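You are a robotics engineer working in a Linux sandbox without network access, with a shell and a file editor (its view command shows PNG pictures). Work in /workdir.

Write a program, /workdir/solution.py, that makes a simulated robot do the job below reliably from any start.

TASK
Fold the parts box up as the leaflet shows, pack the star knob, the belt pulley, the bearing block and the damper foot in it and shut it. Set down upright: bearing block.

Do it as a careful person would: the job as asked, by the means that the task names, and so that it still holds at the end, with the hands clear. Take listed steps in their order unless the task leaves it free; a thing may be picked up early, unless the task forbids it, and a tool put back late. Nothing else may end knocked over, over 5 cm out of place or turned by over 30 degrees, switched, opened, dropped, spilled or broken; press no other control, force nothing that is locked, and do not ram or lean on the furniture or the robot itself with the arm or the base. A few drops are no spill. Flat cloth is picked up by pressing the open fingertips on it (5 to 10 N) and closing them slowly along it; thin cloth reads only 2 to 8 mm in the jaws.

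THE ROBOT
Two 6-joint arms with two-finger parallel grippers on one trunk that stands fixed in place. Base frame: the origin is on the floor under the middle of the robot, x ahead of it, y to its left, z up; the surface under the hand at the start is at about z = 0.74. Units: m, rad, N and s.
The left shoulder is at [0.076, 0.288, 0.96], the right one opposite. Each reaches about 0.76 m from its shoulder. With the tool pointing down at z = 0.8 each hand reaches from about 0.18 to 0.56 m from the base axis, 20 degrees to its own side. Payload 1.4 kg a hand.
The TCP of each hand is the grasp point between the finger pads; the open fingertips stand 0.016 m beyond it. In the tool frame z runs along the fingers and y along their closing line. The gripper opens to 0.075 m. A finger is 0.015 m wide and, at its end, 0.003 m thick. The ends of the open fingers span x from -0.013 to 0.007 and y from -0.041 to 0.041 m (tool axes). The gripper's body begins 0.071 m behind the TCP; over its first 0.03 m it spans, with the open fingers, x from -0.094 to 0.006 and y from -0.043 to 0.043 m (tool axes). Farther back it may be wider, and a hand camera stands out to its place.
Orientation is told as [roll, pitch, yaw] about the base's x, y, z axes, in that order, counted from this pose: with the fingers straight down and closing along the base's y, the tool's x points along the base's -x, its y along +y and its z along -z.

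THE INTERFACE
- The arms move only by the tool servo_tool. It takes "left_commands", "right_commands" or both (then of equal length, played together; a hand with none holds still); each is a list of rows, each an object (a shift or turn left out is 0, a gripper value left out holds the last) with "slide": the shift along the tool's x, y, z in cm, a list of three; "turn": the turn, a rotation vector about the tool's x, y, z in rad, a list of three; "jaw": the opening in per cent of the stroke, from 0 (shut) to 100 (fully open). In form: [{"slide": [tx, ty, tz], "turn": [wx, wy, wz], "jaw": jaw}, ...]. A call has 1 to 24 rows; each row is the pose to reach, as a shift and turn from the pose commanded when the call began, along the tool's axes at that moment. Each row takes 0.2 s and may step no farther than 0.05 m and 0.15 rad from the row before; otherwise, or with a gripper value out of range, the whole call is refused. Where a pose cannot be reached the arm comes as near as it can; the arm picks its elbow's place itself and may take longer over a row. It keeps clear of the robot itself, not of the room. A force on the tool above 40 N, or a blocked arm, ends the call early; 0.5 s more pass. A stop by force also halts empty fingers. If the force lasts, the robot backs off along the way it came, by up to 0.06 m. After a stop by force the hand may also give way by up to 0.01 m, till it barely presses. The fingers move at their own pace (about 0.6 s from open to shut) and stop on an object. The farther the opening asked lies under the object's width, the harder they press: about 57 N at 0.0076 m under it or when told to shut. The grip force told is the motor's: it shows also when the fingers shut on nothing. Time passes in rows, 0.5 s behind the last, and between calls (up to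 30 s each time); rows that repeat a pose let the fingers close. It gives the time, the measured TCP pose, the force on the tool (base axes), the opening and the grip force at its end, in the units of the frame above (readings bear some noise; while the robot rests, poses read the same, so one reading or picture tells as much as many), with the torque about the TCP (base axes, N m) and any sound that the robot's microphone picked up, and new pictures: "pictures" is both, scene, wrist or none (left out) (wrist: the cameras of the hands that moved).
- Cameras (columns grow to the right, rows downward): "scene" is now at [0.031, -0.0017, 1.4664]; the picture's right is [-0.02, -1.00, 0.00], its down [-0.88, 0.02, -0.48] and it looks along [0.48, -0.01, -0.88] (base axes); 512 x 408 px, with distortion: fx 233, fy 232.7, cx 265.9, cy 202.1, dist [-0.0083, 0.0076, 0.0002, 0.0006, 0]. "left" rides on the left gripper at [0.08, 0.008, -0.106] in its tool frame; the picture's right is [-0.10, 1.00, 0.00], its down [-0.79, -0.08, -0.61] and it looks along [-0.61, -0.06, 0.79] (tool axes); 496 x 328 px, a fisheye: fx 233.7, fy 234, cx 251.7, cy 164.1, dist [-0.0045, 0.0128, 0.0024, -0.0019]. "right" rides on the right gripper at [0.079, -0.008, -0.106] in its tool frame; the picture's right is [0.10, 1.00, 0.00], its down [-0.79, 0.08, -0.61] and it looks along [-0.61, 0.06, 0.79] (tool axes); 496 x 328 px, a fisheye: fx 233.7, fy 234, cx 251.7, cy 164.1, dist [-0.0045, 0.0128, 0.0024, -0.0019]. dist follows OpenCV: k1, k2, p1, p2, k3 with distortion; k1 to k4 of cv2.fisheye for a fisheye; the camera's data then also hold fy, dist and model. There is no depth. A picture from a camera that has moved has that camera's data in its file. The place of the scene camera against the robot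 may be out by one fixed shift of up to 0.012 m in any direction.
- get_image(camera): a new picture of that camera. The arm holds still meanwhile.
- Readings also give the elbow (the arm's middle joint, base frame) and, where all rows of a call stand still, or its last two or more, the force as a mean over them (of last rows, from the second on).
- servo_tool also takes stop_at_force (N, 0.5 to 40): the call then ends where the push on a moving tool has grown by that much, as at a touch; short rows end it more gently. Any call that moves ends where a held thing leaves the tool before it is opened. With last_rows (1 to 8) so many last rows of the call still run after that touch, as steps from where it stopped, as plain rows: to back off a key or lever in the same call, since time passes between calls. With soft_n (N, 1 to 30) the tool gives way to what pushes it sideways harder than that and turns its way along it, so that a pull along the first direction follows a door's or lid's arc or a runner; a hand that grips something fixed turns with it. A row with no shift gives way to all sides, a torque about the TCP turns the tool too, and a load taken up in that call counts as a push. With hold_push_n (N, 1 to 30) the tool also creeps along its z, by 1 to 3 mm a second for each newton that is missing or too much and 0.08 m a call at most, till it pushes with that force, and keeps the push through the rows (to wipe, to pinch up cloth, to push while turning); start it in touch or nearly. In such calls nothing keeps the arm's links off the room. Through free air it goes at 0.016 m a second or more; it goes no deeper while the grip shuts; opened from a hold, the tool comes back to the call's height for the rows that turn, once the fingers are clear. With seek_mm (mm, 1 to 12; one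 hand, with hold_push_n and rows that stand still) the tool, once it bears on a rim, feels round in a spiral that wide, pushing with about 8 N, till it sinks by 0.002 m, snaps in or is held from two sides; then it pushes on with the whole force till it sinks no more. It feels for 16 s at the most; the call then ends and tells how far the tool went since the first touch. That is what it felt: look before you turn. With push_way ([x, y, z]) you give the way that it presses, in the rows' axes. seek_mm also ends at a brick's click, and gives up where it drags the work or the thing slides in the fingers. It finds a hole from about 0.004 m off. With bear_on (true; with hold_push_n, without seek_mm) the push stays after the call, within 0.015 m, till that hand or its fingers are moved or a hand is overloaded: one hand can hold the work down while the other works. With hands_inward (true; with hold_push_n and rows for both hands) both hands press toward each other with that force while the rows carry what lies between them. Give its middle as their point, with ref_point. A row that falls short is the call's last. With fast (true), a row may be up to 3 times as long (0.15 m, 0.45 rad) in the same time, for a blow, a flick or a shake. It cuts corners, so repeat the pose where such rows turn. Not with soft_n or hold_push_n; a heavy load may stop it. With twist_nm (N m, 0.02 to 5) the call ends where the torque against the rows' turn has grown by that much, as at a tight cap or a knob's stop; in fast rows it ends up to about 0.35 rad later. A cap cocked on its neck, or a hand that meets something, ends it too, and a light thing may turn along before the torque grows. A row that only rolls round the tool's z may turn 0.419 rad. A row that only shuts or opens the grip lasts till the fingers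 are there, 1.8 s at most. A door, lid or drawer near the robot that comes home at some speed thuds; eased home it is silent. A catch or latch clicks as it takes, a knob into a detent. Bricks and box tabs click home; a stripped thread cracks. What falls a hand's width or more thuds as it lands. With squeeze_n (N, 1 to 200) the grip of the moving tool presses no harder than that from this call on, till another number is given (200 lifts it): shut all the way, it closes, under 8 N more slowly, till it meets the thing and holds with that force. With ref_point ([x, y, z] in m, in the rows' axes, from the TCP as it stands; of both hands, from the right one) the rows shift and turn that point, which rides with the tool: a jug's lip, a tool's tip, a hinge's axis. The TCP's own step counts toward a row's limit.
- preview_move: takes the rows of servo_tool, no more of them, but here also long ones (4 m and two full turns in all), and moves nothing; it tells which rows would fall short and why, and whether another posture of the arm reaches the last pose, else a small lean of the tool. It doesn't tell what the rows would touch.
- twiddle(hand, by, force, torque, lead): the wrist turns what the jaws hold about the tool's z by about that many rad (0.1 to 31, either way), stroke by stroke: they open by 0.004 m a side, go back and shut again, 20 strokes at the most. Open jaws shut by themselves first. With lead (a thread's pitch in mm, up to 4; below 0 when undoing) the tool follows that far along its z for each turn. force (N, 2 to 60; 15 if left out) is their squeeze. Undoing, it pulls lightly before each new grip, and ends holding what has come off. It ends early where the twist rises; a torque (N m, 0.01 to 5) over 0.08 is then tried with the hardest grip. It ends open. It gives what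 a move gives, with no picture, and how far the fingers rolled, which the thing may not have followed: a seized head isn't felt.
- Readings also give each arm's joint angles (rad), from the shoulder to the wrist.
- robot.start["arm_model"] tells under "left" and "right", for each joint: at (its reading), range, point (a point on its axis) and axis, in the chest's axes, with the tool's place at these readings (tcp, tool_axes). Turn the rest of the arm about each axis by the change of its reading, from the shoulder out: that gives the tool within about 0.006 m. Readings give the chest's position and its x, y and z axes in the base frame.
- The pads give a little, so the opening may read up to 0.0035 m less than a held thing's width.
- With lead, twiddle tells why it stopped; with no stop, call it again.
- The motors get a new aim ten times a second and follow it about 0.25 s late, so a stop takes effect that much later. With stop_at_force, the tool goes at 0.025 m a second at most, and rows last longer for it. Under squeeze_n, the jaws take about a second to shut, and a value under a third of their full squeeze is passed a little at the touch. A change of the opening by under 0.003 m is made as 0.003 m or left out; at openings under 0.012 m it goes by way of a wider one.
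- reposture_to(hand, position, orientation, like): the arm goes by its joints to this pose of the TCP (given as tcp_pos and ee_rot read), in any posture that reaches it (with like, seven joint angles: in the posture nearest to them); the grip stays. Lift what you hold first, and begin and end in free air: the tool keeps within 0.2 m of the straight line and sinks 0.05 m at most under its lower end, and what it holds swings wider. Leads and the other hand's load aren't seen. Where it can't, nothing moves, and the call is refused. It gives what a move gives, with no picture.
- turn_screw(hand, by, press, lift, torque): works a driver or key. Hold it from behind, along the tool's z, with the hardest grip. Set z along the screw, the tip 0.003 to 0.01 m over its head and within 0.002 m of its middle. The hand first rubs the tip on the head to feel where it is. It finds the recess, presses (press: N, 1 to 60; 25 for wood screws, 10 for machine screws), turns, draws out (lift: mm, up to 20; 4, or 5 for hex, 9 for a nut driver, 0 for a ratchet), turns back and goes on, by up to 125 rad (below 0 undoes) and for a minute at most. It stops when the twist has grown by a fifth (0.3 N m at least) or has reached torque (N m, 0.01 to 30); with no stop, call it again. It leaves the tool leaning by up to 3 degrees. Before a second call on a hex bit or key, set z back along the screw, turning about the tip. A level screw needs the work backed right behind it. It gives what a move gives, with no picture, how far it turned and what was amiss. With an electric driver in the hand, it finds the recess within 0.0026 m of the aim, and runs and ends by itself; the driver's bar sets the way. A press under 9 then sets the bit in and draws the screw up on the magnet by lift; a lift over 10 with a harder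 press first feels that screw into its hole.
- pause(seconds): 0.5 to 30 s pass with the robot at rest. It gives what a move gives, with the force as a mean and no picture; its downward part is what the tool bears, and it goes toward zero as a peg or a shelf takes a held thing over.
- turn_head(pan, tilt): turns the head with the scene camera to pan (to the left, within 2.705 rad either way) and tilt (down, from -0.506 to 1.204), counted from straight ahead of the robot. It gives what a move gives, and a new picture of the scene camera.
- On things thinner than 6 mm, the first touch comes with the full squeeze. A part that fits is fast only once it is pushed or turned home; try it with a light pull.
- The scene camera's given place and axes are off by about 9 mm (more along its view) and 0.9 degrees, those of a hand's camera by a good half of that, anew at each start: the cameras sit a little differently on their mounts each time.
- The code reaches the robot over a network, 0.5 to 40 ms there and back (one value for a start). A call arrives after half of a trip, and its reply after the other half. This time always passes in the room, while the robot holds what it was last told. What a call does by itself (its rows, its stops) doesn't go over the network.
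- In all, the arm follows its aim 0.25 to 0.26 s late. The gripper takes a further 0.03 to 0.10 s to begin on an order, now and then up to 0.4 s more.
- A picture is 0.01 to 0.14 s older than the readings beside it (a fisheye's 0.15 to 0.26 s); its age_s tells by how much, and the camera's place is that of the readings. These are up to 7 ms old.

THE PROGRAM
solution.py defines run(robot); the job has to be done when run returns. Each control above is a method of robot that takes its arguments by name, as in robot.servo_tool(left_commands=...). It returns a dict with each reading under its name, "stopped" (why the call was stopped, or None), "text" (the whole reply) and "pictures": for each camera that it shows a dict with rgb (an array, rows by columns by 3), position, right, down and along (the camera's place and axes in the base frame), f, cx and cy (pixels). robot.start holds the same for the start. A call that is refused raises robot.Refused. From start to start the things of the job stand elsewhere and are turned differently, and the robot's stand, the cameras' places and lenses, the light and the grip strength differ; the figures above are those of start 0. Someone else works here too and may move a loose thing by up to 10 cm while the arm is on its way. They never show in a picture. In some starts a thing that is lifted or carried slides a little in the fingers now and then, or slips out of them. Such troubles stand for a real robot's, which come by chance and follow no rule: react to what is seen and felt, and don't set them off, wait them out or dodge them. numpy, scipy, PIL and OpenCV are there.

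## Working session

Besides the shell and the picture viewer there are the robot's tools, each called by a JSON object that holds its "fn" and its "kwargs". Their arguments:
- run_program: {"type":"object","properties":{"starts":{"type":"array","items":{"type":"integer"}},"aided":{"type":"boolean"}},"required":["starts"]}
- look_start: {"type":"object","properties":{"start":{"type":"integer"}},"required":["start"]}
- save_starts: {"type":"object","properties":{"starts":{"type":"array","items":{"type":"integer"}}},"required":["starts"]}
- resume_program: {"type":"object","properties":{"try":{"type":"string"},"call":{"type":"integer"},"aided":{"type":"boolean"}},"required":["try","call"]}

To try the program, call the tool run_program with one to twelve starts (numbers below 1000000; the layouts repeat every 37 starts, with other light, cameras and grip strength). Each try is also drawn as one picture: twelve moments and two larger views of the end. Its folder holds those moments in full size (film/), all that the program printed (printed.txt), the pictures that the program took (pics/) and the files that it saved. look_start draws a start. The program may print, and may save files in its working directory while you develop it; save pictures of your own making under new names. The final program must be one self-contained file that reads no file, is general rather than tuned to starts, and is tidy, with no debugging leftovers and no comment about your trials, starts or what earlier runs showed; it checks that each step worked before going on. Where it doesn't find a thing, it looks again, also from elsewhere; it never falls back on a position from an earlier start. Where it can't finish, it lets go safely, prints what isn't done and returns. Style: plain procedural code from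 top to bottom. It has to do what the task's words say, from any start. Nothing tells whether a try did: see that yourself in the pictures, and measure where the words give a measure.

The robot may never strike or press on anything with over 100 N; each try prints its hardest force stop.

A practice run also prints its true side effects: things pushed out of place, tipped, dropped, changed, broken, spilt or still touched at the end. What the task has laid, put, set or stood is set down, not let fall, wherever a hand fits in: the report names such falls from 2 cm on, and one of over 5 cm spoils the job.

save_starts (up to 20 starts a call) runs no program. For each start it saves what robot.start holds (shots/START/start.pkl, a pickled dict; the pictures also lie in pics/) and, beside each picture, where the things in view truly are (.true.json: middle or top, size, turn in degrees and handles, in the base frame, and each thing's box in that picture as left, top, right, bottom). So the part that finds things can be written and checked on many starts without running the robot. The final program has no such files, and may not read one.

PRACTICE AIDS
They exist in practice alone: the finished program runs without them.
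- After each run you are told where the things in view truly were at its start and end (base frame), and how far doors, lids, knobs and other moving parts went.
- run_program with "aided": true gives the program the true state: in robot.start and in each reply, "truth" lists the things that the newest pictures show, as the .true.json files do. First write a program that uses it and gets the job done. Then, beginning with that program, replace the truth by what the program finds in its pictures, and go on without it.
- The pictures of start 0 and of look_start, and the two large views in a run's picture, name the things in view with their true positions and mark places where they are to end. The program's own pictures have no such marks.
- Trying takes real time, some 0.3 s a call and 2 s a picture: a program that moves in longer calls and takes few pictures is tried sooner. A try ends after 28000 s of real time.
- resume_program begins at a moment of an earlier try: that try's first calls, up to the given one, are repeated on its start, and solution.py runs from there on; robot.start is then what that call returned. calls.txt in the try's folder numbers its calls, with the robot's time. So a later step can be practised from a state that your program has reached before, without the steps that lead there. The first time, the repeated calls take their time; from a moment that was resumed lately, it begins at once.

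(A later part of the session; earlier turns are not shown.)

```bash
cd /workdir; cat src/20_vision.py src/30_calib.py
```

```text
# ---------------------------------------------------------------- the box
# Box frame: origin on the table under the middle of the floor, X to the box's right, Y toward the lid.

def make_panels():
    """name: (parent, point on the hinge, way the panel runs from it, outline starting and ending at the hinge)."""
    panels = {
        'floor': (None, (0, 0), (0, 1), [(-86.5, -71.6), (86.5, -71.6), (86.5, 71.6), (-86.5, 71.6)]),
        'front': ('floor', (0, -71.6), (0, -1), [(-86.8, -71.6), (-86.8, -114.7), (86.8, -114.7), (86.8, -71.6)]),
        'rim': ('front', (0, -114.7), (0, -1), [(-83, -114.7), (-83, -121.5), (83, -121.5), (83, -114.7)]),
        'inner': ('rim', (0, -121.5), (0, -1), [(-83, -121.5), (-82, -162), (-66, -162), (-64, -165), (-32, -165), (-30, -162),
                                                (30, -162), (32, -165), (64, -165), (66, -162), (82, -162), (83, -121.5)]),
        'back': ('floor', (0, 71.6), (0, 1), [(86.5, 71.6), (86.5, 114.8), (-86.5, 114.8), (-86.5, 71.6)]),
        'lid': ('back', (0, 114.8), (0, 1), [(81.7, 114.8), (81.7, 247.1), (-81.7, 247.1), (-81.7, 114.8)]),
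        'flap': ('lid', (0, 247.1), (0, 1), [(77, 247.1), (65.5, 282), (-65.5, 282), (-77, 247.1)]),
    }
    right = {
        'side': ('floor', (86.5, 0), (1, 0), [(86.5, -68.2), (129.5, -68.2), (129.5, 68.2), (86.5, 68.2)]),
        'front ear': ('side', (108, -68.2), (0, -1), [(90.3, -68.2), (90.3, -123.5), (118, -123.5), (127.5, -104), (127.5, -68.2)]),
        'back ear': ('side', (108, 68.2), (0, 1), [(127.5, 68.2), (127.5, 100), (118, 118), (90.3, 118), (90.3, 68.2)]),
        'wing': ('lid', (81.7, 180), (1, 0), [(81.7, 122), (94, 127), (106, 141), (116.5, 160), (116.5, 226), (81.7, 241)]),
    }
    for word, s in (('right ', 1), ('left ', -1)):
        for name, (parent, at, way, outline) in right.items():
            panels[word + name] = (word + parent if parent == 'side' else parent, (s * at[0], at[1]), (s * way[0], way[1]),
                                   [(s * x, y) for x, y in outline][::s])
    return panels


PANELS = make_panels()
UP = vec(0, 0, 1)


def frames(folds):
    """Per panel the turn and shift that take points of the flat blank to their folded place."""
    out = {}
    for name, (parent, at, way, _) in PANELS.items():
        R, t = out.get(parent, (np.eye(3), np.zeros(3)))
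        own, pivot = turn(np.cross(vec(*way, 0), UP) * np.radians(folds.get(name, 0))), vec(*at, 1.5)
        out[name] = R @ own, t + R @ (pivot - own @ pivot)
    return out


def make_marks():
    """Short pieces of the dark lines on the blank: (panel, kind, middle, direction, half length)."""
    lines = []
    for name, (parent, at, way, outline) in PANELS.items():
        hinges = [(vec(*p[1]), vec(*p[2])) for p in PANELS.values() if p[0] == name]
        if parent:
            a, b = vec(*outline[0], 3), vec(*outline[-1], 3)
            if name not in ('rim', 'inner'):
                lines.append((name, 'crease', a + unit(b - a) * 6, b - unit(b - a) * 6))
            for a, b in zip(np.array(outline[:-1]), np.array(outline[1:])):
                if norm(b - a) > 12 and not any(abs((a - h) @ w) + abs((b - h) @ w) < 0.1 for h, w in hinges):
                    lines.append((name, 'edge', vec(*a, 1.5), vec(*b, 1.5)))
    for s in (1, -1):
        lines.append(('floor', 'slot', vec(33 * s, -64.6, 2.2), vec(64 * s, -64.6, 2.2)))
    marks = []
    for name, kind, a, b in lines:
        n = max(1, round(norm(b - a) / 16))
        marks += [(name, kind, a + (b - a) * (i + 0.5) / n, unit(b - a), norm(b - a) / n / 2) for i in range(n)]
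    return [np.array(column) for column in zip(*marks)]


MARKS = make_marks()


def hidden(points, eye, placed):
    """Which points lie behind some panel, seen from the eye."""
    out = np.zeros(len(points), bool)
    for name, (R, t) in placed.items():
        a, e = (points - t) @ R, (eye - t) @ R
        outline = np.array(PANELS[name][3], float)
        way = unit(np.roll(outline, -1, 0) - outline)
        if name == 'inner':
            outline, way = outline[[0, 1, 10, 11]], unit(outline[[1, 10, 11, 0]] - outline[[0, 1, 10, 11]])
        for face in (0.0, 3.0):
            share = (face - a[:, 2]) / (e[2] - a[:, 2] + 1e-9)
            hit = (a + (e - a) * share[:, None])[:, None, :2] - outline
            within = (way[:, 0] * hit[..., 1] - way[:, 1] * hit[..., 0] > -1).all(1)
            out |= within & (share * norm(e - a) > 5) & (share < 1)
    return out


def visible_marks(folds, eye, skip=()):
    """The marks to be expected from the eye: their numbers, middles and directions."""
    placed = frames(folds)
    names, kinds, middle, way, _ = MARKS
    R, t = np.array([placed[n][0] for n in names]), np.array([placed[n][1] for n in names])
    m, d, up = np.einsum('nij,nj->ni', R, middle) + t, np.einsum('nij,nj->ni', R, way), R[:, :, 2]
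    look = unit(eye - m)
    flat = np.array([abs(folds.get(n, 0)) < 12 for n in names])
    good = np.where(kinds == 'edge', (np.cross(d, up) * look).sum(1) > 0.22, flat & ((up * look).sum(1) > 0.3))
    good &= ~hidden(m, eye, placed) & ~np.isin(names, list(skip)) & (abs((d * look).sum(1)) < 0.93)
    return np.nonzero(good)[0], m[good], d[good]


# ---------------------------------------------------------------- cameras

def camera_of(pic):
    return pic['position'] * 1000, np.stack([pic['right'], pic['down'], pic['along']], 1)


def project(pic, cam, points):
    q = (points - cam[0]) @ cam[1]
    x, y, z, k = q[..., 0], q[..., 1], q[..., 2], pic['dist']
    if pic['model'] == 'fisheye':
        r = np.hypot(x, y) + 1e-9
        t = np.arctan2(r, z)
        t2 = np.minimum(t * t, 2.5)
        d = t * (1 + t2 * (k[0] + t2 * (k[1] + t2 * (k[2] + t2 * k[3])))) / r
        a, b = x * d, y * d
    else:
        x, y = x / np.maximum(z, 1), y / np.maximum(z, 1)
        r2 = np.minimum(x * x + y * y, 4)
        d = 1 + r2 * (k[0] + r2 * (k[1] + r2 * k[4]))
        a = x * d + 2 * k[2] * x * y + k[3] * (r2 + 2 * x * x)
        b = y * d + k[2] * (r2 + 2 * y * y) + 2 * k[3] * x * y
    return np.stack([pic['f'] * a + pic['cx'], pic['fy'] * b + pic['cy']], -1)


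def sample(image, uv, how=cv2.INTER_LINEAR, edge=cv2.BORDER_CONSTANT):
    flat = uv.reshape(uv.shape[0], -1, 2).astype(np.float32)
    return cv2.remap(image, flat[..., 0], flat[..., 1], how, borderMode=edge).reshape(uv.shape[:-1] + image.shape[2:])


def prepare(pic):
    """Add the log brightness and a mask of what may be card or table (not gripper, robot or lens rim)."""
    if 'light' not in pic:
        rgb = pic['rgb'].astype(np.float32)
        soft = cv2.GaussianBlur(rgb, (0, 0), 0.8)
        level = np.percentile(soft[..., 0], 75)
        warm = (soft[..., 0] - soft[..., 2] > 0.16 * soft[..., 0]) & (soft[..., 0] > 0.3 * level)
        warm = cv2.morphologyEx(warm.astype(np.uint8), cv2.MORPH_CLOSE, cv2.getStructuringElement(cv2.MORPH_ELLIPSE, (9, 9)))
        pic['light'] = np.log(np.maximum(rgb.mean(2), 0.25 * level))
        pic['free'] = cv2.erode(warm, np.ones((3, 3), np.uint8), borderValue=0)
    return pic


def find_marks(pic, cam, folds, reach, skip=()):
    """Search across each expected mark, up to reach mm, for a dark line. Gives numbers, picture points and normals."""
    ids, m, d = visible_marks(folds, cam[0], skip)
    centre = project(pic, cam, m)
    inside = sample(pic['free'], centre[None], cv2.INTER_NEAREST)[0] > 0 if len(ids) else np.zeros(0, bool)
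    ids, m, d, centre = ids[inside], m[inside], d[inside], centre[inside]
    if not len(ids):
        return ids, centre, centre, 0
    along = project(pic, cam, m[:, None] + d[:, None] * (MARKS[4][ids, None] * np.linspace(-0.9, 0.9, 11))[..., None])
    normal = unit((along[:, -1] - along[:, 0])[:, ::-1] * [-1, 1])
    pixel = np.clip(pic['f'] / norm(m - cam[0]), 0.55, 2.0)
    steps = np.arange(-2 * reach - 12, 2 * reach + 13) / 2
    uv = along[:, None] + steps[None, :, None, None] * (normal * pixel[:, None])[:, None, None]
    profile = sample(pic['light'], uv).mean(2)
    free = cv2.erode(sample(pic['free'], uv, cv2.INTER_NEAREST).min(2), np.ones((1, 13), np.uint8))
    ridge = gaussian_filter1d(profile, 3.0, axis=1, order=2, mode='nearest') * 9
    crease = (MARKS[1][ids] == 'crease')[:, None]
    slope = abs(gaussian_filter1d(profile, 3.0, axis=1, order=1, mode='nearest')) * 3
    worth = np.where(crease, np.minimum(ridge, 0.07 - ridge), ridge - 0.012) - 0.4 * slope
    peak = (ridge > np.roll(ridge, 1, 1)) & (ridge >= np.roll(ridge, -1, 1)) & (free > 0) & (abs(steps) <= reach)
    worth = np.where(peak, worth * np.exp(-0.5 * (steps / reach) ** 2), 0)
    i, j = np.arange(len(ids)), np.clip(worth.argmax(1), 1, len(steps) - 2)
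    a, b, c = ridge[i, j - 1], ridge[i, j], ridge[i, j + 1]
    offset = steps[j] + 0.25 * (a - c) / np.minimum(a - 2 * b + c, -1e-9)
    good = worth[i, j] > 0.004
    return ids[good], (centre + normal * (offset * pixel)[:, None])[good], normal[good], len(ids)


def mark_places(folds, ids):
    placed, out = frames(folds), np.zeros((len(ids), 3))
    for name in set(MARKS[0][ids]):
        own = MARKS[0][ids] == name
        out[own] = MARKS[2][ids[own]] @ placed[name][0].T + placed[name][1]
    return out


def top_view_ridges(pic, cam, xs, ys):
    """The picture laid onto the card's plane: second derivatives of the brightness (xx, xy, yy) and where they are valid."""
    X, Y = np.meshgrid(xs, ys)
    uv = project(pic, cam, np.stack([X, Y, 0 * X + 2.5], -1))
    light = cv2.GaussianBlur(sample(pic['light'], uv), (0, 0), 1.0)
    free = cv2.erode(sample(pic['free'], uv, cv2.INTER_NEAREST), np.ones((5, 5), np.uint8))
    return [cv2.Sobel(light, cv2.CV_32F, i, 2 - i) * free / 4 for i in (2, 1, 0)], free


def shift_search(pic, cam, folds, spread):
    """A camera place, within spread mm and a few degrees of cam, from which the flat marks lie on dark lines."""
    ids, m, d = visible_marks(folds, cam[0])
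    low = m[:, 2] < 4
    ids, m, d = ids[low], m[low], d[low]
    n, best = int(spread / 2), (-1, cam)
    xs, ys = np.arange(-140 - 2 * n, 141 + 2 * n, 2.0), np.arange(-170 - 2 * n, 291 + 2 * n, 2.0)
    templates = np.zeros((2, 231, 141), np.float32)
    for mid, way, half in zip(m, d, MARKS[4][ids]):
        if abs(way[:2]).max() > 0.99:
            a, b = [tuple(np.round((mid[:2] + way[:2] * half * s + [140, 170]) / 2).astype(int)) for s in (1, -1)]
            cv2.line(templates[int(abs(way[0]) > 0.5)], a, b, 1, 1)
    templates = [cv2.GaussianBlur(t, (0, 0), 1.2) for t in templates]
    for yaw in np.arange(-4, 5) * spread / 25:
        for scale in 1 + np.arange(-2, 3) * spread / 1500:
            tried = rz(yaw) @ cam[0] * [1, 1, scale], rz(yaw) @ cam[1]
            (xx, _, yy), _ = top_view_ridges(pic, tried, xs, ys)
            ridges = cv2.blur(xx, (1, 7)), cv2.blur(yy, (7, 1))
            score = sum(cv2.matchTemplate(np.clip(r, -0.004, 0.016), t, cv2.TM_CCORR) for r, t in zip(ridges, templates))
            row, column = np.unravel_index(score.argmax(), score.shape)
            if score.max() > best[0]:
                best = score.max(), (tried[0] - vec(column - n, row - n, 0) * 2, tried[1])
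    return best[1]


def fit_view(pic, cam, folds, reach, slack, loose=(), skip=()):
    """Fit the camera's place in the box frame, and the loose folds, to the dark lines in a picture.

    slack is how far (mm, degrees) cam may be off. Gives a dict with the camera, the folds and how well they are known.
    """
    prepare(pic)
    pivot = cam[0] + cam[1][:, 2] * 150
    scale = vec(*[slack[0]] * 3, *[slack[1]] * 3, *[10] * len(loose))

    def unpack(x):
        R = turn(np.radians(x[3:6]))
        return (pivot + R @ (cam[0] - pivot) + x[:3], R @ cam[1]), {**folds, **{n: folds.get(n, 0) + a for n, a in zip(loose, x[6:])}}

    x = np.zeros(len(scale))
    for far in [r for r in (12, 10, 8, 6, 5, 4, 3, 3, 2) if r <= reach]:
        ids, uv, normal, expected = find_marks(pic, *unpack(x), far, skip)
        if len(ids) < 6:
            return {'cam': cam, 'folds': folds, 'count': 0, 'share': 0, 'seen': {}}
        noise = max(1, far / 3) * np.hypot(0.25, 0.35 * pic['f'] / norm(mark_places(folds, ids) - cam[0]))
        fixed = mark_places(folds, ids)

        def misses(x):
            c, f = unpack(x)
            return ((project(pic, c, mark_places(f, ids) if loose else fixed) - uv) * normal).sum(1) / noise

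        for _ in range(4):
            e = misses(x)
            J = np.stack([(misses(x + step) - e) / 0.01 for step in np.eye(len(x)) * 0.01], 1)
            w = 1 / (1 + e * e / 2)
            info = J.T @ (J * w[:, None])
            x = x - np.linalg.solve(info + np.diag(scale ** -2), J.T @ (w * e) + x / scale ** 2)
    agree = abs(misses(x)) < 2
    c, f = unpack(x)
    cov = np.linalg.inv(info + np.diag((scale * 10) ** -2))
    return {'cam': c, 'folds': f, 'pivot': pivot + x[:3], 'cov': cov[:6, :6], 'count': int(agree.sum()), 'share': agree.sum() / expected,
            'seen': {n: int((MARKS[0][ids[agree]] == n).sum()) for n in PANELS}}


# ---------------------------------------------------------------- calibration
# Per arm: six joint offsets (degrees), the shift of its foot, and the shift and turn of its camera.

CAL_SPREAD = vec(1.0, 1.5, 1.5, 3, 2.5, 2.5, 3, 2, 1, 8, 4, 12, 0.4, 0.4, 0.4)


def box_frame(box):
    return vec(box[0], box[1], TABLE), rz(box[2])


def mounted(mount, cal):
    return mount[0] + cal[9:12], turn(np.radians(cal[12:15])) @ mount[1]


def expected_camera(view, cal, box):
    """The place of a hand's camera in the box frame."""
    (p, R), (m, M), (c, B) = true_pose(view['hand'], view['q'], cal), mounted(view['mount'], cal), box_frame(box)
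    return B.T @ (p + R @ m - c), B.T @ R @ M


def view_of(hand, pic):
    (p, R), (c, C) = read_pose(hand), camera_of(pic)
    return {'hand': hand, 'pic': pic, 'q': joints_for(hand, p, R)[0], 'mount': (R.T @ (c - p), R.T @ C), 'gap': gap(hand)}


def tip_points(opening):
    return np.array([[TIP[0], s * (opening / 2 + TIP[1]), TIP[2]] for s in (-1, 1)])


TIP = (6.0, 2.6, 16.0)


def note_fingertips(view):
    """Find the two open fingertips in a hand's picture; they tell where its camera sits."""
    pic, found = view['pic'], []
    for u, v in project(pic, view['mount'], tip_points(view['gap'])):
        x0, y0 = int(u) - 32, int(v) - 30
        patch = cv2.resize(pic['rgb'][y0:y0 + 70, x0:x0 + 64, 0].astype(np.float32), None, fx=4, fy=4, interpolation=cv2.INTER_CUBIC)
        dark, bright = np.percentile(patch, [2, 70])
        labels = cv2.connectedComponents((patch < (dark + bright) / 2).astype(np.uint8))[1]
        lowest = labels[-1][labels[-1] > 0]
        if bright < 2 * dark or not len(lowest):
            return
        rows, columns = np.nonzero(labels == np.bincount(lowest).argmax())
        end = (rows > rows.min() + 4) & (rows < rows.min() + 16)
        if rows.min() < 8 or not 20 < end.sum() < 350 or np.ptp(columns[end]) > 40:
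            return
        found.append([x0 + (columns[end].mean() + 0.5) / 4 - 0.5, y0 + (rows.min() + 0.5) / 4 - 0.5])
    S['tips'][view['hand']].append((view, np.array(found)))


def view_misses(view, cal, box):
    """How far a fitted camera lies from the expected one, in units of what it may."""
    (p, R), fit = expected_camera(view, cal, box), view['fit']
    D = R @ fit['cam'][1].T
    shift = p + D @ (fit['pivot'] - fit['cam'][0]) - fit['pivot']
    return view['weight'] @ np.r_[shift, np.degrees(cv2.Rodrigues(D)[0].ravel())]


def keep_view(view):
    """File a fitted view under the box's present place."""
    cov = view['fit']['cov'] + np.diag(vec(0.8, 0.8, 0.6, 0.25, 0.25, 0.25) ** 2)
    view['weight'], view['place'] = np.linalg.inv(np.linalg.cholesky(cov)), len(S['places']) - 1
    S['views'].append(view)


def calibrate():
    """Fit both arms' errors and the box's places to all views and fingertips."""
    def unpack(x):
        return {'left': x[:15], 'right': x[15:30]}, x[30:].reshape(-1, 3)

    def terms():
        own = {'left': np.arange(15), 'right': np.arange(15, 30)}
        for view in S['views']:
            yield np.r_[own[view['hand']], 30 + 3 * view['place'] + np.arange(3)], lambda y, v=view: view_misses(v, y[:15], y[15:])
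        for hand in SIDE:
            for view, uv in S['tips'][hand][-8:]:
                yield own[hand], lambda y, v=view, uv=uv: (project(v['pic'], mounted(v['mount'], y), tip_points(v['gap'])) - uv).ravel() / 1.2

    x = np.r_[S['cal']['left'], S['cal']['right'], np.ravel(S['places'])]
    centre = np.r_[np.zeros(30), x[30:]]
    spread = np.r_[CAL_SPREAD, CAL_SPREAD, [30, 30, 10] * len(S['places'])]
    for rounds in range(6):
        H, g = np.diag(spread ** -2.0), (x - centre) / spread ** 2
        for ids, misses in terms():
            e = misses(x[ids])
            J = np.stack([(misses(x[ids] + step) - e) / 0.01 for step in np.eye(len(ids)) * 0.01], 1)
            w = 1 / (1 + (e @ e) / len(e) / (4 if rounds > 1 else 100))
            H[np.ix_(ids, ids)] += w * J.T @ J
            g[ids] += w * J.T @ e
        change = np.linalg.solve(H, g)
        x = x - change
        if rounds > 1 and abs(change).max() < 0.1:
            break
    S['cal'], places = unpack(x)
    S['places'] = list(places)
```

```bash
cd /workdir; cat src/40_survey.py src/55_look.py src/57_blank.py
```

```text
# ---------------------------------------------------------------- the table from above

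CELL = 3.0
MAP_X, MAP_Y = np.meshgrid(np.arange(120, 860, CELL), np.arange(-420, 660, CELL), indexing='ij')


def outline_points(step):
    """Points along the outlines of all panels of the flat blank."""
    sides = [(a, b) for _, _, _, o in PANELS.values() for a, b in zip(np.array(o), np.roll(o, -1, 0))]
    return np.vstack([np.linspace(a, b, int(norm(b - a) / step) + 1, endpoint=False) for a, b in sides])


def colours(rgb):
    """Redness, yellowness and brightness, all as logarithms."""
    r, g, b = np.moveaxis(np.log(rgb.astype(np.float32) + 3), -1, 0)
    return r - g, g - b, (r + g + b) / 3


def disc(size):
    return cv2.getStructuringElement(cv2.MORPH_ELLIPSE, (size, size))


def table_map(pic):
    """The scene picture laid onto the table: its colours, and where they are those of wood or card."""
    top = sample(cv2.GaussianBlur(pic['rgb'].astype(np.float32), (0, 0), 0.6),
                 project(pic, camera_of(pic), np.stack([MAP_X, MAP_Y, 0 * MAP_X + TABLE], -1)))
    red, yellow, light = colours(top)
    middle = (abs(MAP_X - 520) < 170) & (abs(MAP_Y - 100) < 150)
    red, yellow, light = [c - np.median(c[middle]) for c in (red, yellow, light)]
    wood = (abs(red) < 0.11) & (abs(yellow) < 0.2) & (light > -0.6)
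    return red, yellow, light, cv2.morphologyEx(wood.astype(np.uint8), cv2.MORPH_OPEN, disc(3))


def find_table_edge(light):
    """The x of the table's near edge, or of where the robot's plate hides it."""
    profile = np.median(light[:, (MAP_Y[0] > -200) & (MAP_Y[0] < 450)], axis=1)
    rise = profile[3:] - profile[:-3]
    steep = np.nonzero((rise > 0.2) & (MAP_X[3:, 0] < 400))[0]
    return MAP_X[steep[-1] + 1, 0] if len(steep) else 190.0


def find_blank(red, yellow, light, wood):
    """Match the flat blank's outline (card is yellower than wood) and creases. Gives its place and the match's lead."""
    inner = cv2.erode(wood, disc(5)).astype(np.float32)
    tint = (yellow - 1.5 * red) * inner
    tint = np.clip(tint - cv2.GaussianBlur(tint, (0, 0), 25) / (cv2.GaussianBlur(inner, (0, 0), 25) + 1e-3), -0.05, 0.05) * inner
    soft = cv2.GaussianBlur(light, (0, 0), 0.8)
    layers = np.dstack([tint, soft, inner])
    cell = lambda points: np.round((np.array(points)[..., 1::-1] + [195, 159]) / CELL * 16).astype(np.int32)
    shape, lines = np.zeros((107, 170), np.float32), np.zeros((2, 107, 170), np.float32)
    for _, _, _, outline in PANELS.values():
        cv2.fillPoly(shape, [cell(outline)], 1, shift=4)
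    for _, kind, middle, way, half in zip(*MARKS):
        if kind != 'edge':
            cv2.line(lines[int(abs(way[1]) > 0.5)], *[tuple(cell(middle + way * half * s).tolist()) for s in (1, -1)], 1, 1, shift=4)
    rim = cv2.GaussianBlur(shape, (0, 0), 1) - cv2.GaussianBlur(shape, (0, 0), 6)
    lines = [cv2.GaussianBlur(t, (0, 0), 0.9) for t in lines]
    X, Y = np.meshgrid(np.arange(-480, 480, CELL), np.arange(-510, 630, CELL), indexing='ij')
    found = []
    for yaw in np.arange(-180, 180, 2.5):
        spots = np.stack([X, Y], -1) @ rz(yaw)[:2, :2].T + [400, 170]
        t, s, ok = cv2.split(sample(layers, (spots - [MAP_X[0, 0], MAP_Y[0, 0]])[..., ::-1] / CELL))
        ridges = [cv2.blur(cv2.Sobel(s, cv2.CV_32F, 2 - 2 * i, 2 * i) * (ok > 0.99), (1 + 6 * i, 7 - 6 * i)) for i in (0, 1)]
        score = cv2.matchTemplate(t, rim, cv2.TM_CCORR)
        score += 0.5 * sum(cv2.matchTemplate(np.clip(r, -0.06, 0.06), line, cv2.TM_CCORR) for r, line in zip(ridges, lines))
        i, j = np.unravel_index(score.argmax(), score.shape)
        found.append((score.max(), vec(*spots[i + 53, j + 65], yaw)))
    score, place = max(found, key=lambda f: f[0])
    return place, score / max(s for s, p in found if abs(wrap(p[2] - place[2])) > 20)


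def distance_from(mask):
    """Signed distance (mm) from a region of the map."""
    return (cv2.distanceTransform(1 - mask, cv2.DIST_L2, 5) - cv2.distanceTransform(mask, cv2.DIST_L2, 5)) * CELL


def note_things(wood, shift):
    """File the distances from all things on the table and from the tall stand, and how far left the things on the right come."""
    things = cv2.morphologyEx(((wood == 0) & (MAP_X > S['edge'] + 12)).astype(np.uint8), cv2.MORPH_OPEN, disc(5))
    things = cv2.morphologyEx(things, cv2.MORPH_CLOSE, disc(9))
    things = cv2.warpAffine(things, np.c_[np.eye(2), shift[1::-1] / CELL], things.shape[::-1], borderMode=cv2.BORDER_REPLICATE)
    count, labels, sizes, _ = cv2.connectedComponentsWithStats(things)
    S['taken'], stand = -150.0, things * ((MAP_X > 420) & (MAP_Y > 150))
    for i in range(1, count):
        own = labels == i
        near = own & (MAP_X < 680)
        if sizes[i, cv2.CC_STAT_AREA] < 120:
            things[own] = stand[own] = 0
        elif near.any() and np.median(MAP_Y[near]) < S['places'][-1][1] - 80:
            S['taken'] = max(S['taken'], MAP_Y[near].max())
    S['clear'], S['stand'] = distance_from(things), distance_from(stand)


def plan_path(start, goal):
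    """Places on the way of the flat blank from start to goal that keep it on the table and clear of other things."""
    turned = wrap(goal[2] - start[2])
    yaws = start[2] + turned * np.linspace(0, 1, int(max(abs(turned) / 8, norm(goal[:2] - start[:2]) / 25, 2)) + 1)
    grid = np.stack(np.meshgrid(np.arange(250, 511, 10.0), np.arange(0, 351, 10.0)), -1).reshape(-1, 2)
    outline, apart = outline_points(30), norm(grid[:, None] - grid) ** 2
    cost, steps = norm(grid - start[:2]) ** 2, []
    for yaw in yaws[1:-1]:
        clear = on_map(S['clear'], grid[:, None] + outline @ rz(yaw)[:2, :2].T).min(1) - 15
        cost = cost + 20 * np.minimum(clear, 0) ** 2 + 20 * np.minimum(grid[:, 0] - S['edge'] - 70, 0) ** 2
        steps.append((cost[:, None] + apart).argmin(0))
        cost = (cost[:, None] + apart).min(0)
    path, cell = [goal], norm(grid - goal[:2]).argmin()
    for yaw, step in zip(yaws[-2:0:-1], steps[::-1]):
        cell = step[cell]
        path.insert(0, vec(*grid[cell], yaw))
    path[-1] = vec(*goal[:2], yaws[-1])
    return [start] + path


# ---------------------------------------------------------------- looking

def watching(point, R, distance, opening=75):
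    """The pose from which a hand's camera sees a point of the box frame, clear of the fingers."""
    return pose(point, R, vec(80, 0, -106) + vec(-0.38, 0, 0.925) * distance, opening)


def look_pose(hand):
    s = -SIDE[hand]
    choices = [watching((15 * s, 0, 20), rx(t) @ ry(by * s) @ rz(90), 275) for t, by in ((0, 22), (8, 26), (12, 32), (16, 38))]
    return easiest(hand, choices, lambda p: [p])


# ---------------------------------------------------------------- the flat blank
# Views for calibration, told for the right hand: point looked at, tilt to the front, tilt outward, turn, distance.
VIEWS = (((0, 20), 0, 22, 90, 245), ((20, 70), 25, 10, 90, 225), ((50, -40), 15, 28, 45, 215), ((20, 0), 0, 42, 90, 235),
         ((20, -50), 0, 28, 170, 215), ((30, 130), 22, 40, 70, 235), ((60, -20), -10, 5, 90, 205), ((0, 40), 12, -8, 125, 215))


def survey():
    """With the arms out of the way, find the blank, the table's edge and the things around in the head camera's picture."""
    travel(150, left=parked('left'), right=parked('right'))
    best = None
    for pan, tilt in ((0.2, 1.05), (0.4, 1.15), (0.05, 0.95)):
        layers = table_map(call('turn_head', pan=pan, tilt=tilt)['pictures']['scene'])
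        place, lead = find_blank(*layers)
        if best is None or lead > best[0]:
            best = lead, place, layers
        if lead > 1.25:
            break
    _, place, layers = best
    S['places'].append(place.copy())
    S['edge'] = find_table_edge(layers[2])
    note_things(layers[3], np.zeros(2))
    return place, layers[3]


def toward_shoulder(hand, point, by):
    """A turn in the base frame that tilts the hand toward its own shoulder."""
    return turn(np.cross(UP, unit((SHOULDER[hand] - point) * [1, 1, 0])) * np.radians(by))


def view_pose(hand, number):
    (x, y), tilt, out, yaw, distance = VIEWS[number]
    s, (c, B) = -SIDE[hand], here()
    R = rz(-90) @ sided(s, rx(tilt) @ ry(out) @ rz(yaw))
    return easiest(hand, [watching((s * x, y, 0), B.T @ toward_shoulder(hand, c, by) @ R, distance) for by in (0, 8, 16, 24, -8, -16)], lambda p: [p])


def snap(*hands):
    """Pictures of the hands' cameras, taken at rest."""
    move(**{hand: [STAY, STAY] for hand in hands}, pictures='wrist')
    return [view_of(hand, prepare(S['reply']['pictures'][hand])) for hand in hands]


def sight_blank(hand, number):
    """Take one view of the flat blank and add it to the calibration. Tells whether the blank was recognised."""
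    p = view_pose(hand, number)
    if room(hand, [p]) < 0.16 or p[0][2] < TABLE + 55:
        return False
    try:
        travel(100, **{hand: p})
    except Halted:
        let_go()
        return False
    view, = snap(hand)
    note_fingertips(view)
    cam = expected_camera(view, S['cal'][hand], S['places'][-1])
    sure = sum(v['hand'] == hand for v in S['views']) >= 3 and S['views'][-1]['place'] == len(S['places']) - 1
    fit = view['fit'] = fit_view(view['pic'], cam, {}, 6, (5, 1)) if sure else {'count': 0, 'share': 0}
    if fit['count'] < 25 or fit['share'] < 0.65:
        fit = view['fit'] = fit_view(view['pic'], shift_search(view['pic'], cam, {}, 60), {}, 10, (20, 4))
        if fit['count'] < 25 or fit['share'] < 0.55:
            return False
        if sure and norm(fit['cam'][0] - cam[0]) > 20:
            S['places'].append(S['places'][-1].copy())
    keep_view(view)
    calibrate()
    return True


def study_blank(hand, wanted):
    """Have one hand look at the blank until it has the wanted number of good views."""
    travel(110, **{OTHER[hand]: parked(OTHER[hand])})
    good = 0
    for number in range(len(VIEWS)):
        good += sight_blank(hand, number)
        if good == wanted or number - good > 2:
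            break
    return good


def locate_blank():
    """Find the blank and learn both arms' errors roughly."""
    for _ in range(3):
        S['views'].clear()
        place, wood = survey()
        if study_blank('left', 3) >= 2 and study_blank('right', 3) >= 2:
            shift = np.clip(S['places'][-1] - place, -30, 30)
            note_things(wood, shift)
            S['edge'] += shift[0]
            return
    raise Trouble('the blank was not found')


def pressing(hand, points):
    """Poses for shut fingertips that come down on the first point, draw what lies there along the others, and rise."""
    def hand_turn(p):
        turns = [toward_shoulder(hand, p, by) @ rx(-SIDE[hand] * out) @ DOWN for by, out in ((0, 24), (0, 33), (12, 24), (10, 33), (24, 16), (36, 8))]
        return easiest(hand, turns, lambda R: [(p + UP * z - R[:, 2] * 16, R) for z in (0, 60)])

    def press(i, up, F):
        R = blend(first, last, i / end)
        at = R @ corner(R @ DOWN)
        return points[i] + up * UP - at, R, 0, np.r_[F, np.cross(at, F)]

    first, last, end, down = hand_turn(points[0]), hand_turn(points[-1]), len(points) - 1, -9 * UP
    pushes = [3.5 * (b - a) / max(norm(b - a), 5) + down for a, b in zip(points, points[1:])]
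    return [press(0, 12, 0 * UP), press(0, 0, 0 * UP), press(0, 0, down), press(0, 0, pushes[0]), *[press(i + 1, 0, F) for i, F in enumerate(pushes)],
            press(end, 0, down), press(end, 0, 0 * UP), press(end, 60, 0 * UP)]


def drag_blank(path):
    """Press on the blank with both hands and draw it along a row of places."""
    midway = rz(-(path[0][2] + path[-1][2]) / 2)
    choices = [{hand: pressing(hand, [c + B @ midway @ vec(ahead, 85 * s, 3) for c, B in map(box_frame, path)]) for hand, s in SIDE.items()}
               for ahead in (0, 55, -55) if min(place[0] for place in path) + ahead > S['edge'] + 55 or ahead > 0]
    ways = max(choices, key=lambda ways: min(0.25, *[room(hand, way) for hand, way in ways.items()]))
    travel(70, **{hand: way[0] for hand, way in ways.items()})
    move(**ways, step=12)
    S['places'].append(path[-1])


def place_blank():
    """Draw the blank to where both hands can work on it, and calibrate the arms there."""
    for _ in range(6):
        goal = work_place('flat')
        if norm(S['places'][-1][:2] - goal[:2]) < 12 and abs(wrap(S['places'][-1][2] - goal[2])) < 4:
            break
        path = plan_path(S['places'][-1], goal)
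        try:
            drag_blank([place for place in path if abs(place[2] - path[0][2]) < 66])
        except Halted:
            let_go()
            locate_blank()
        if not study_blank('left', 2):
            locate_blank()
    rough = len(S['views'])
    if study_blank('right', 8) < 5 or study_blank('left', 8) < 5:
        raise Trouble('the arms could not be calibrated on the blank')
    del S['views'][:rough]
    calibrate()
```

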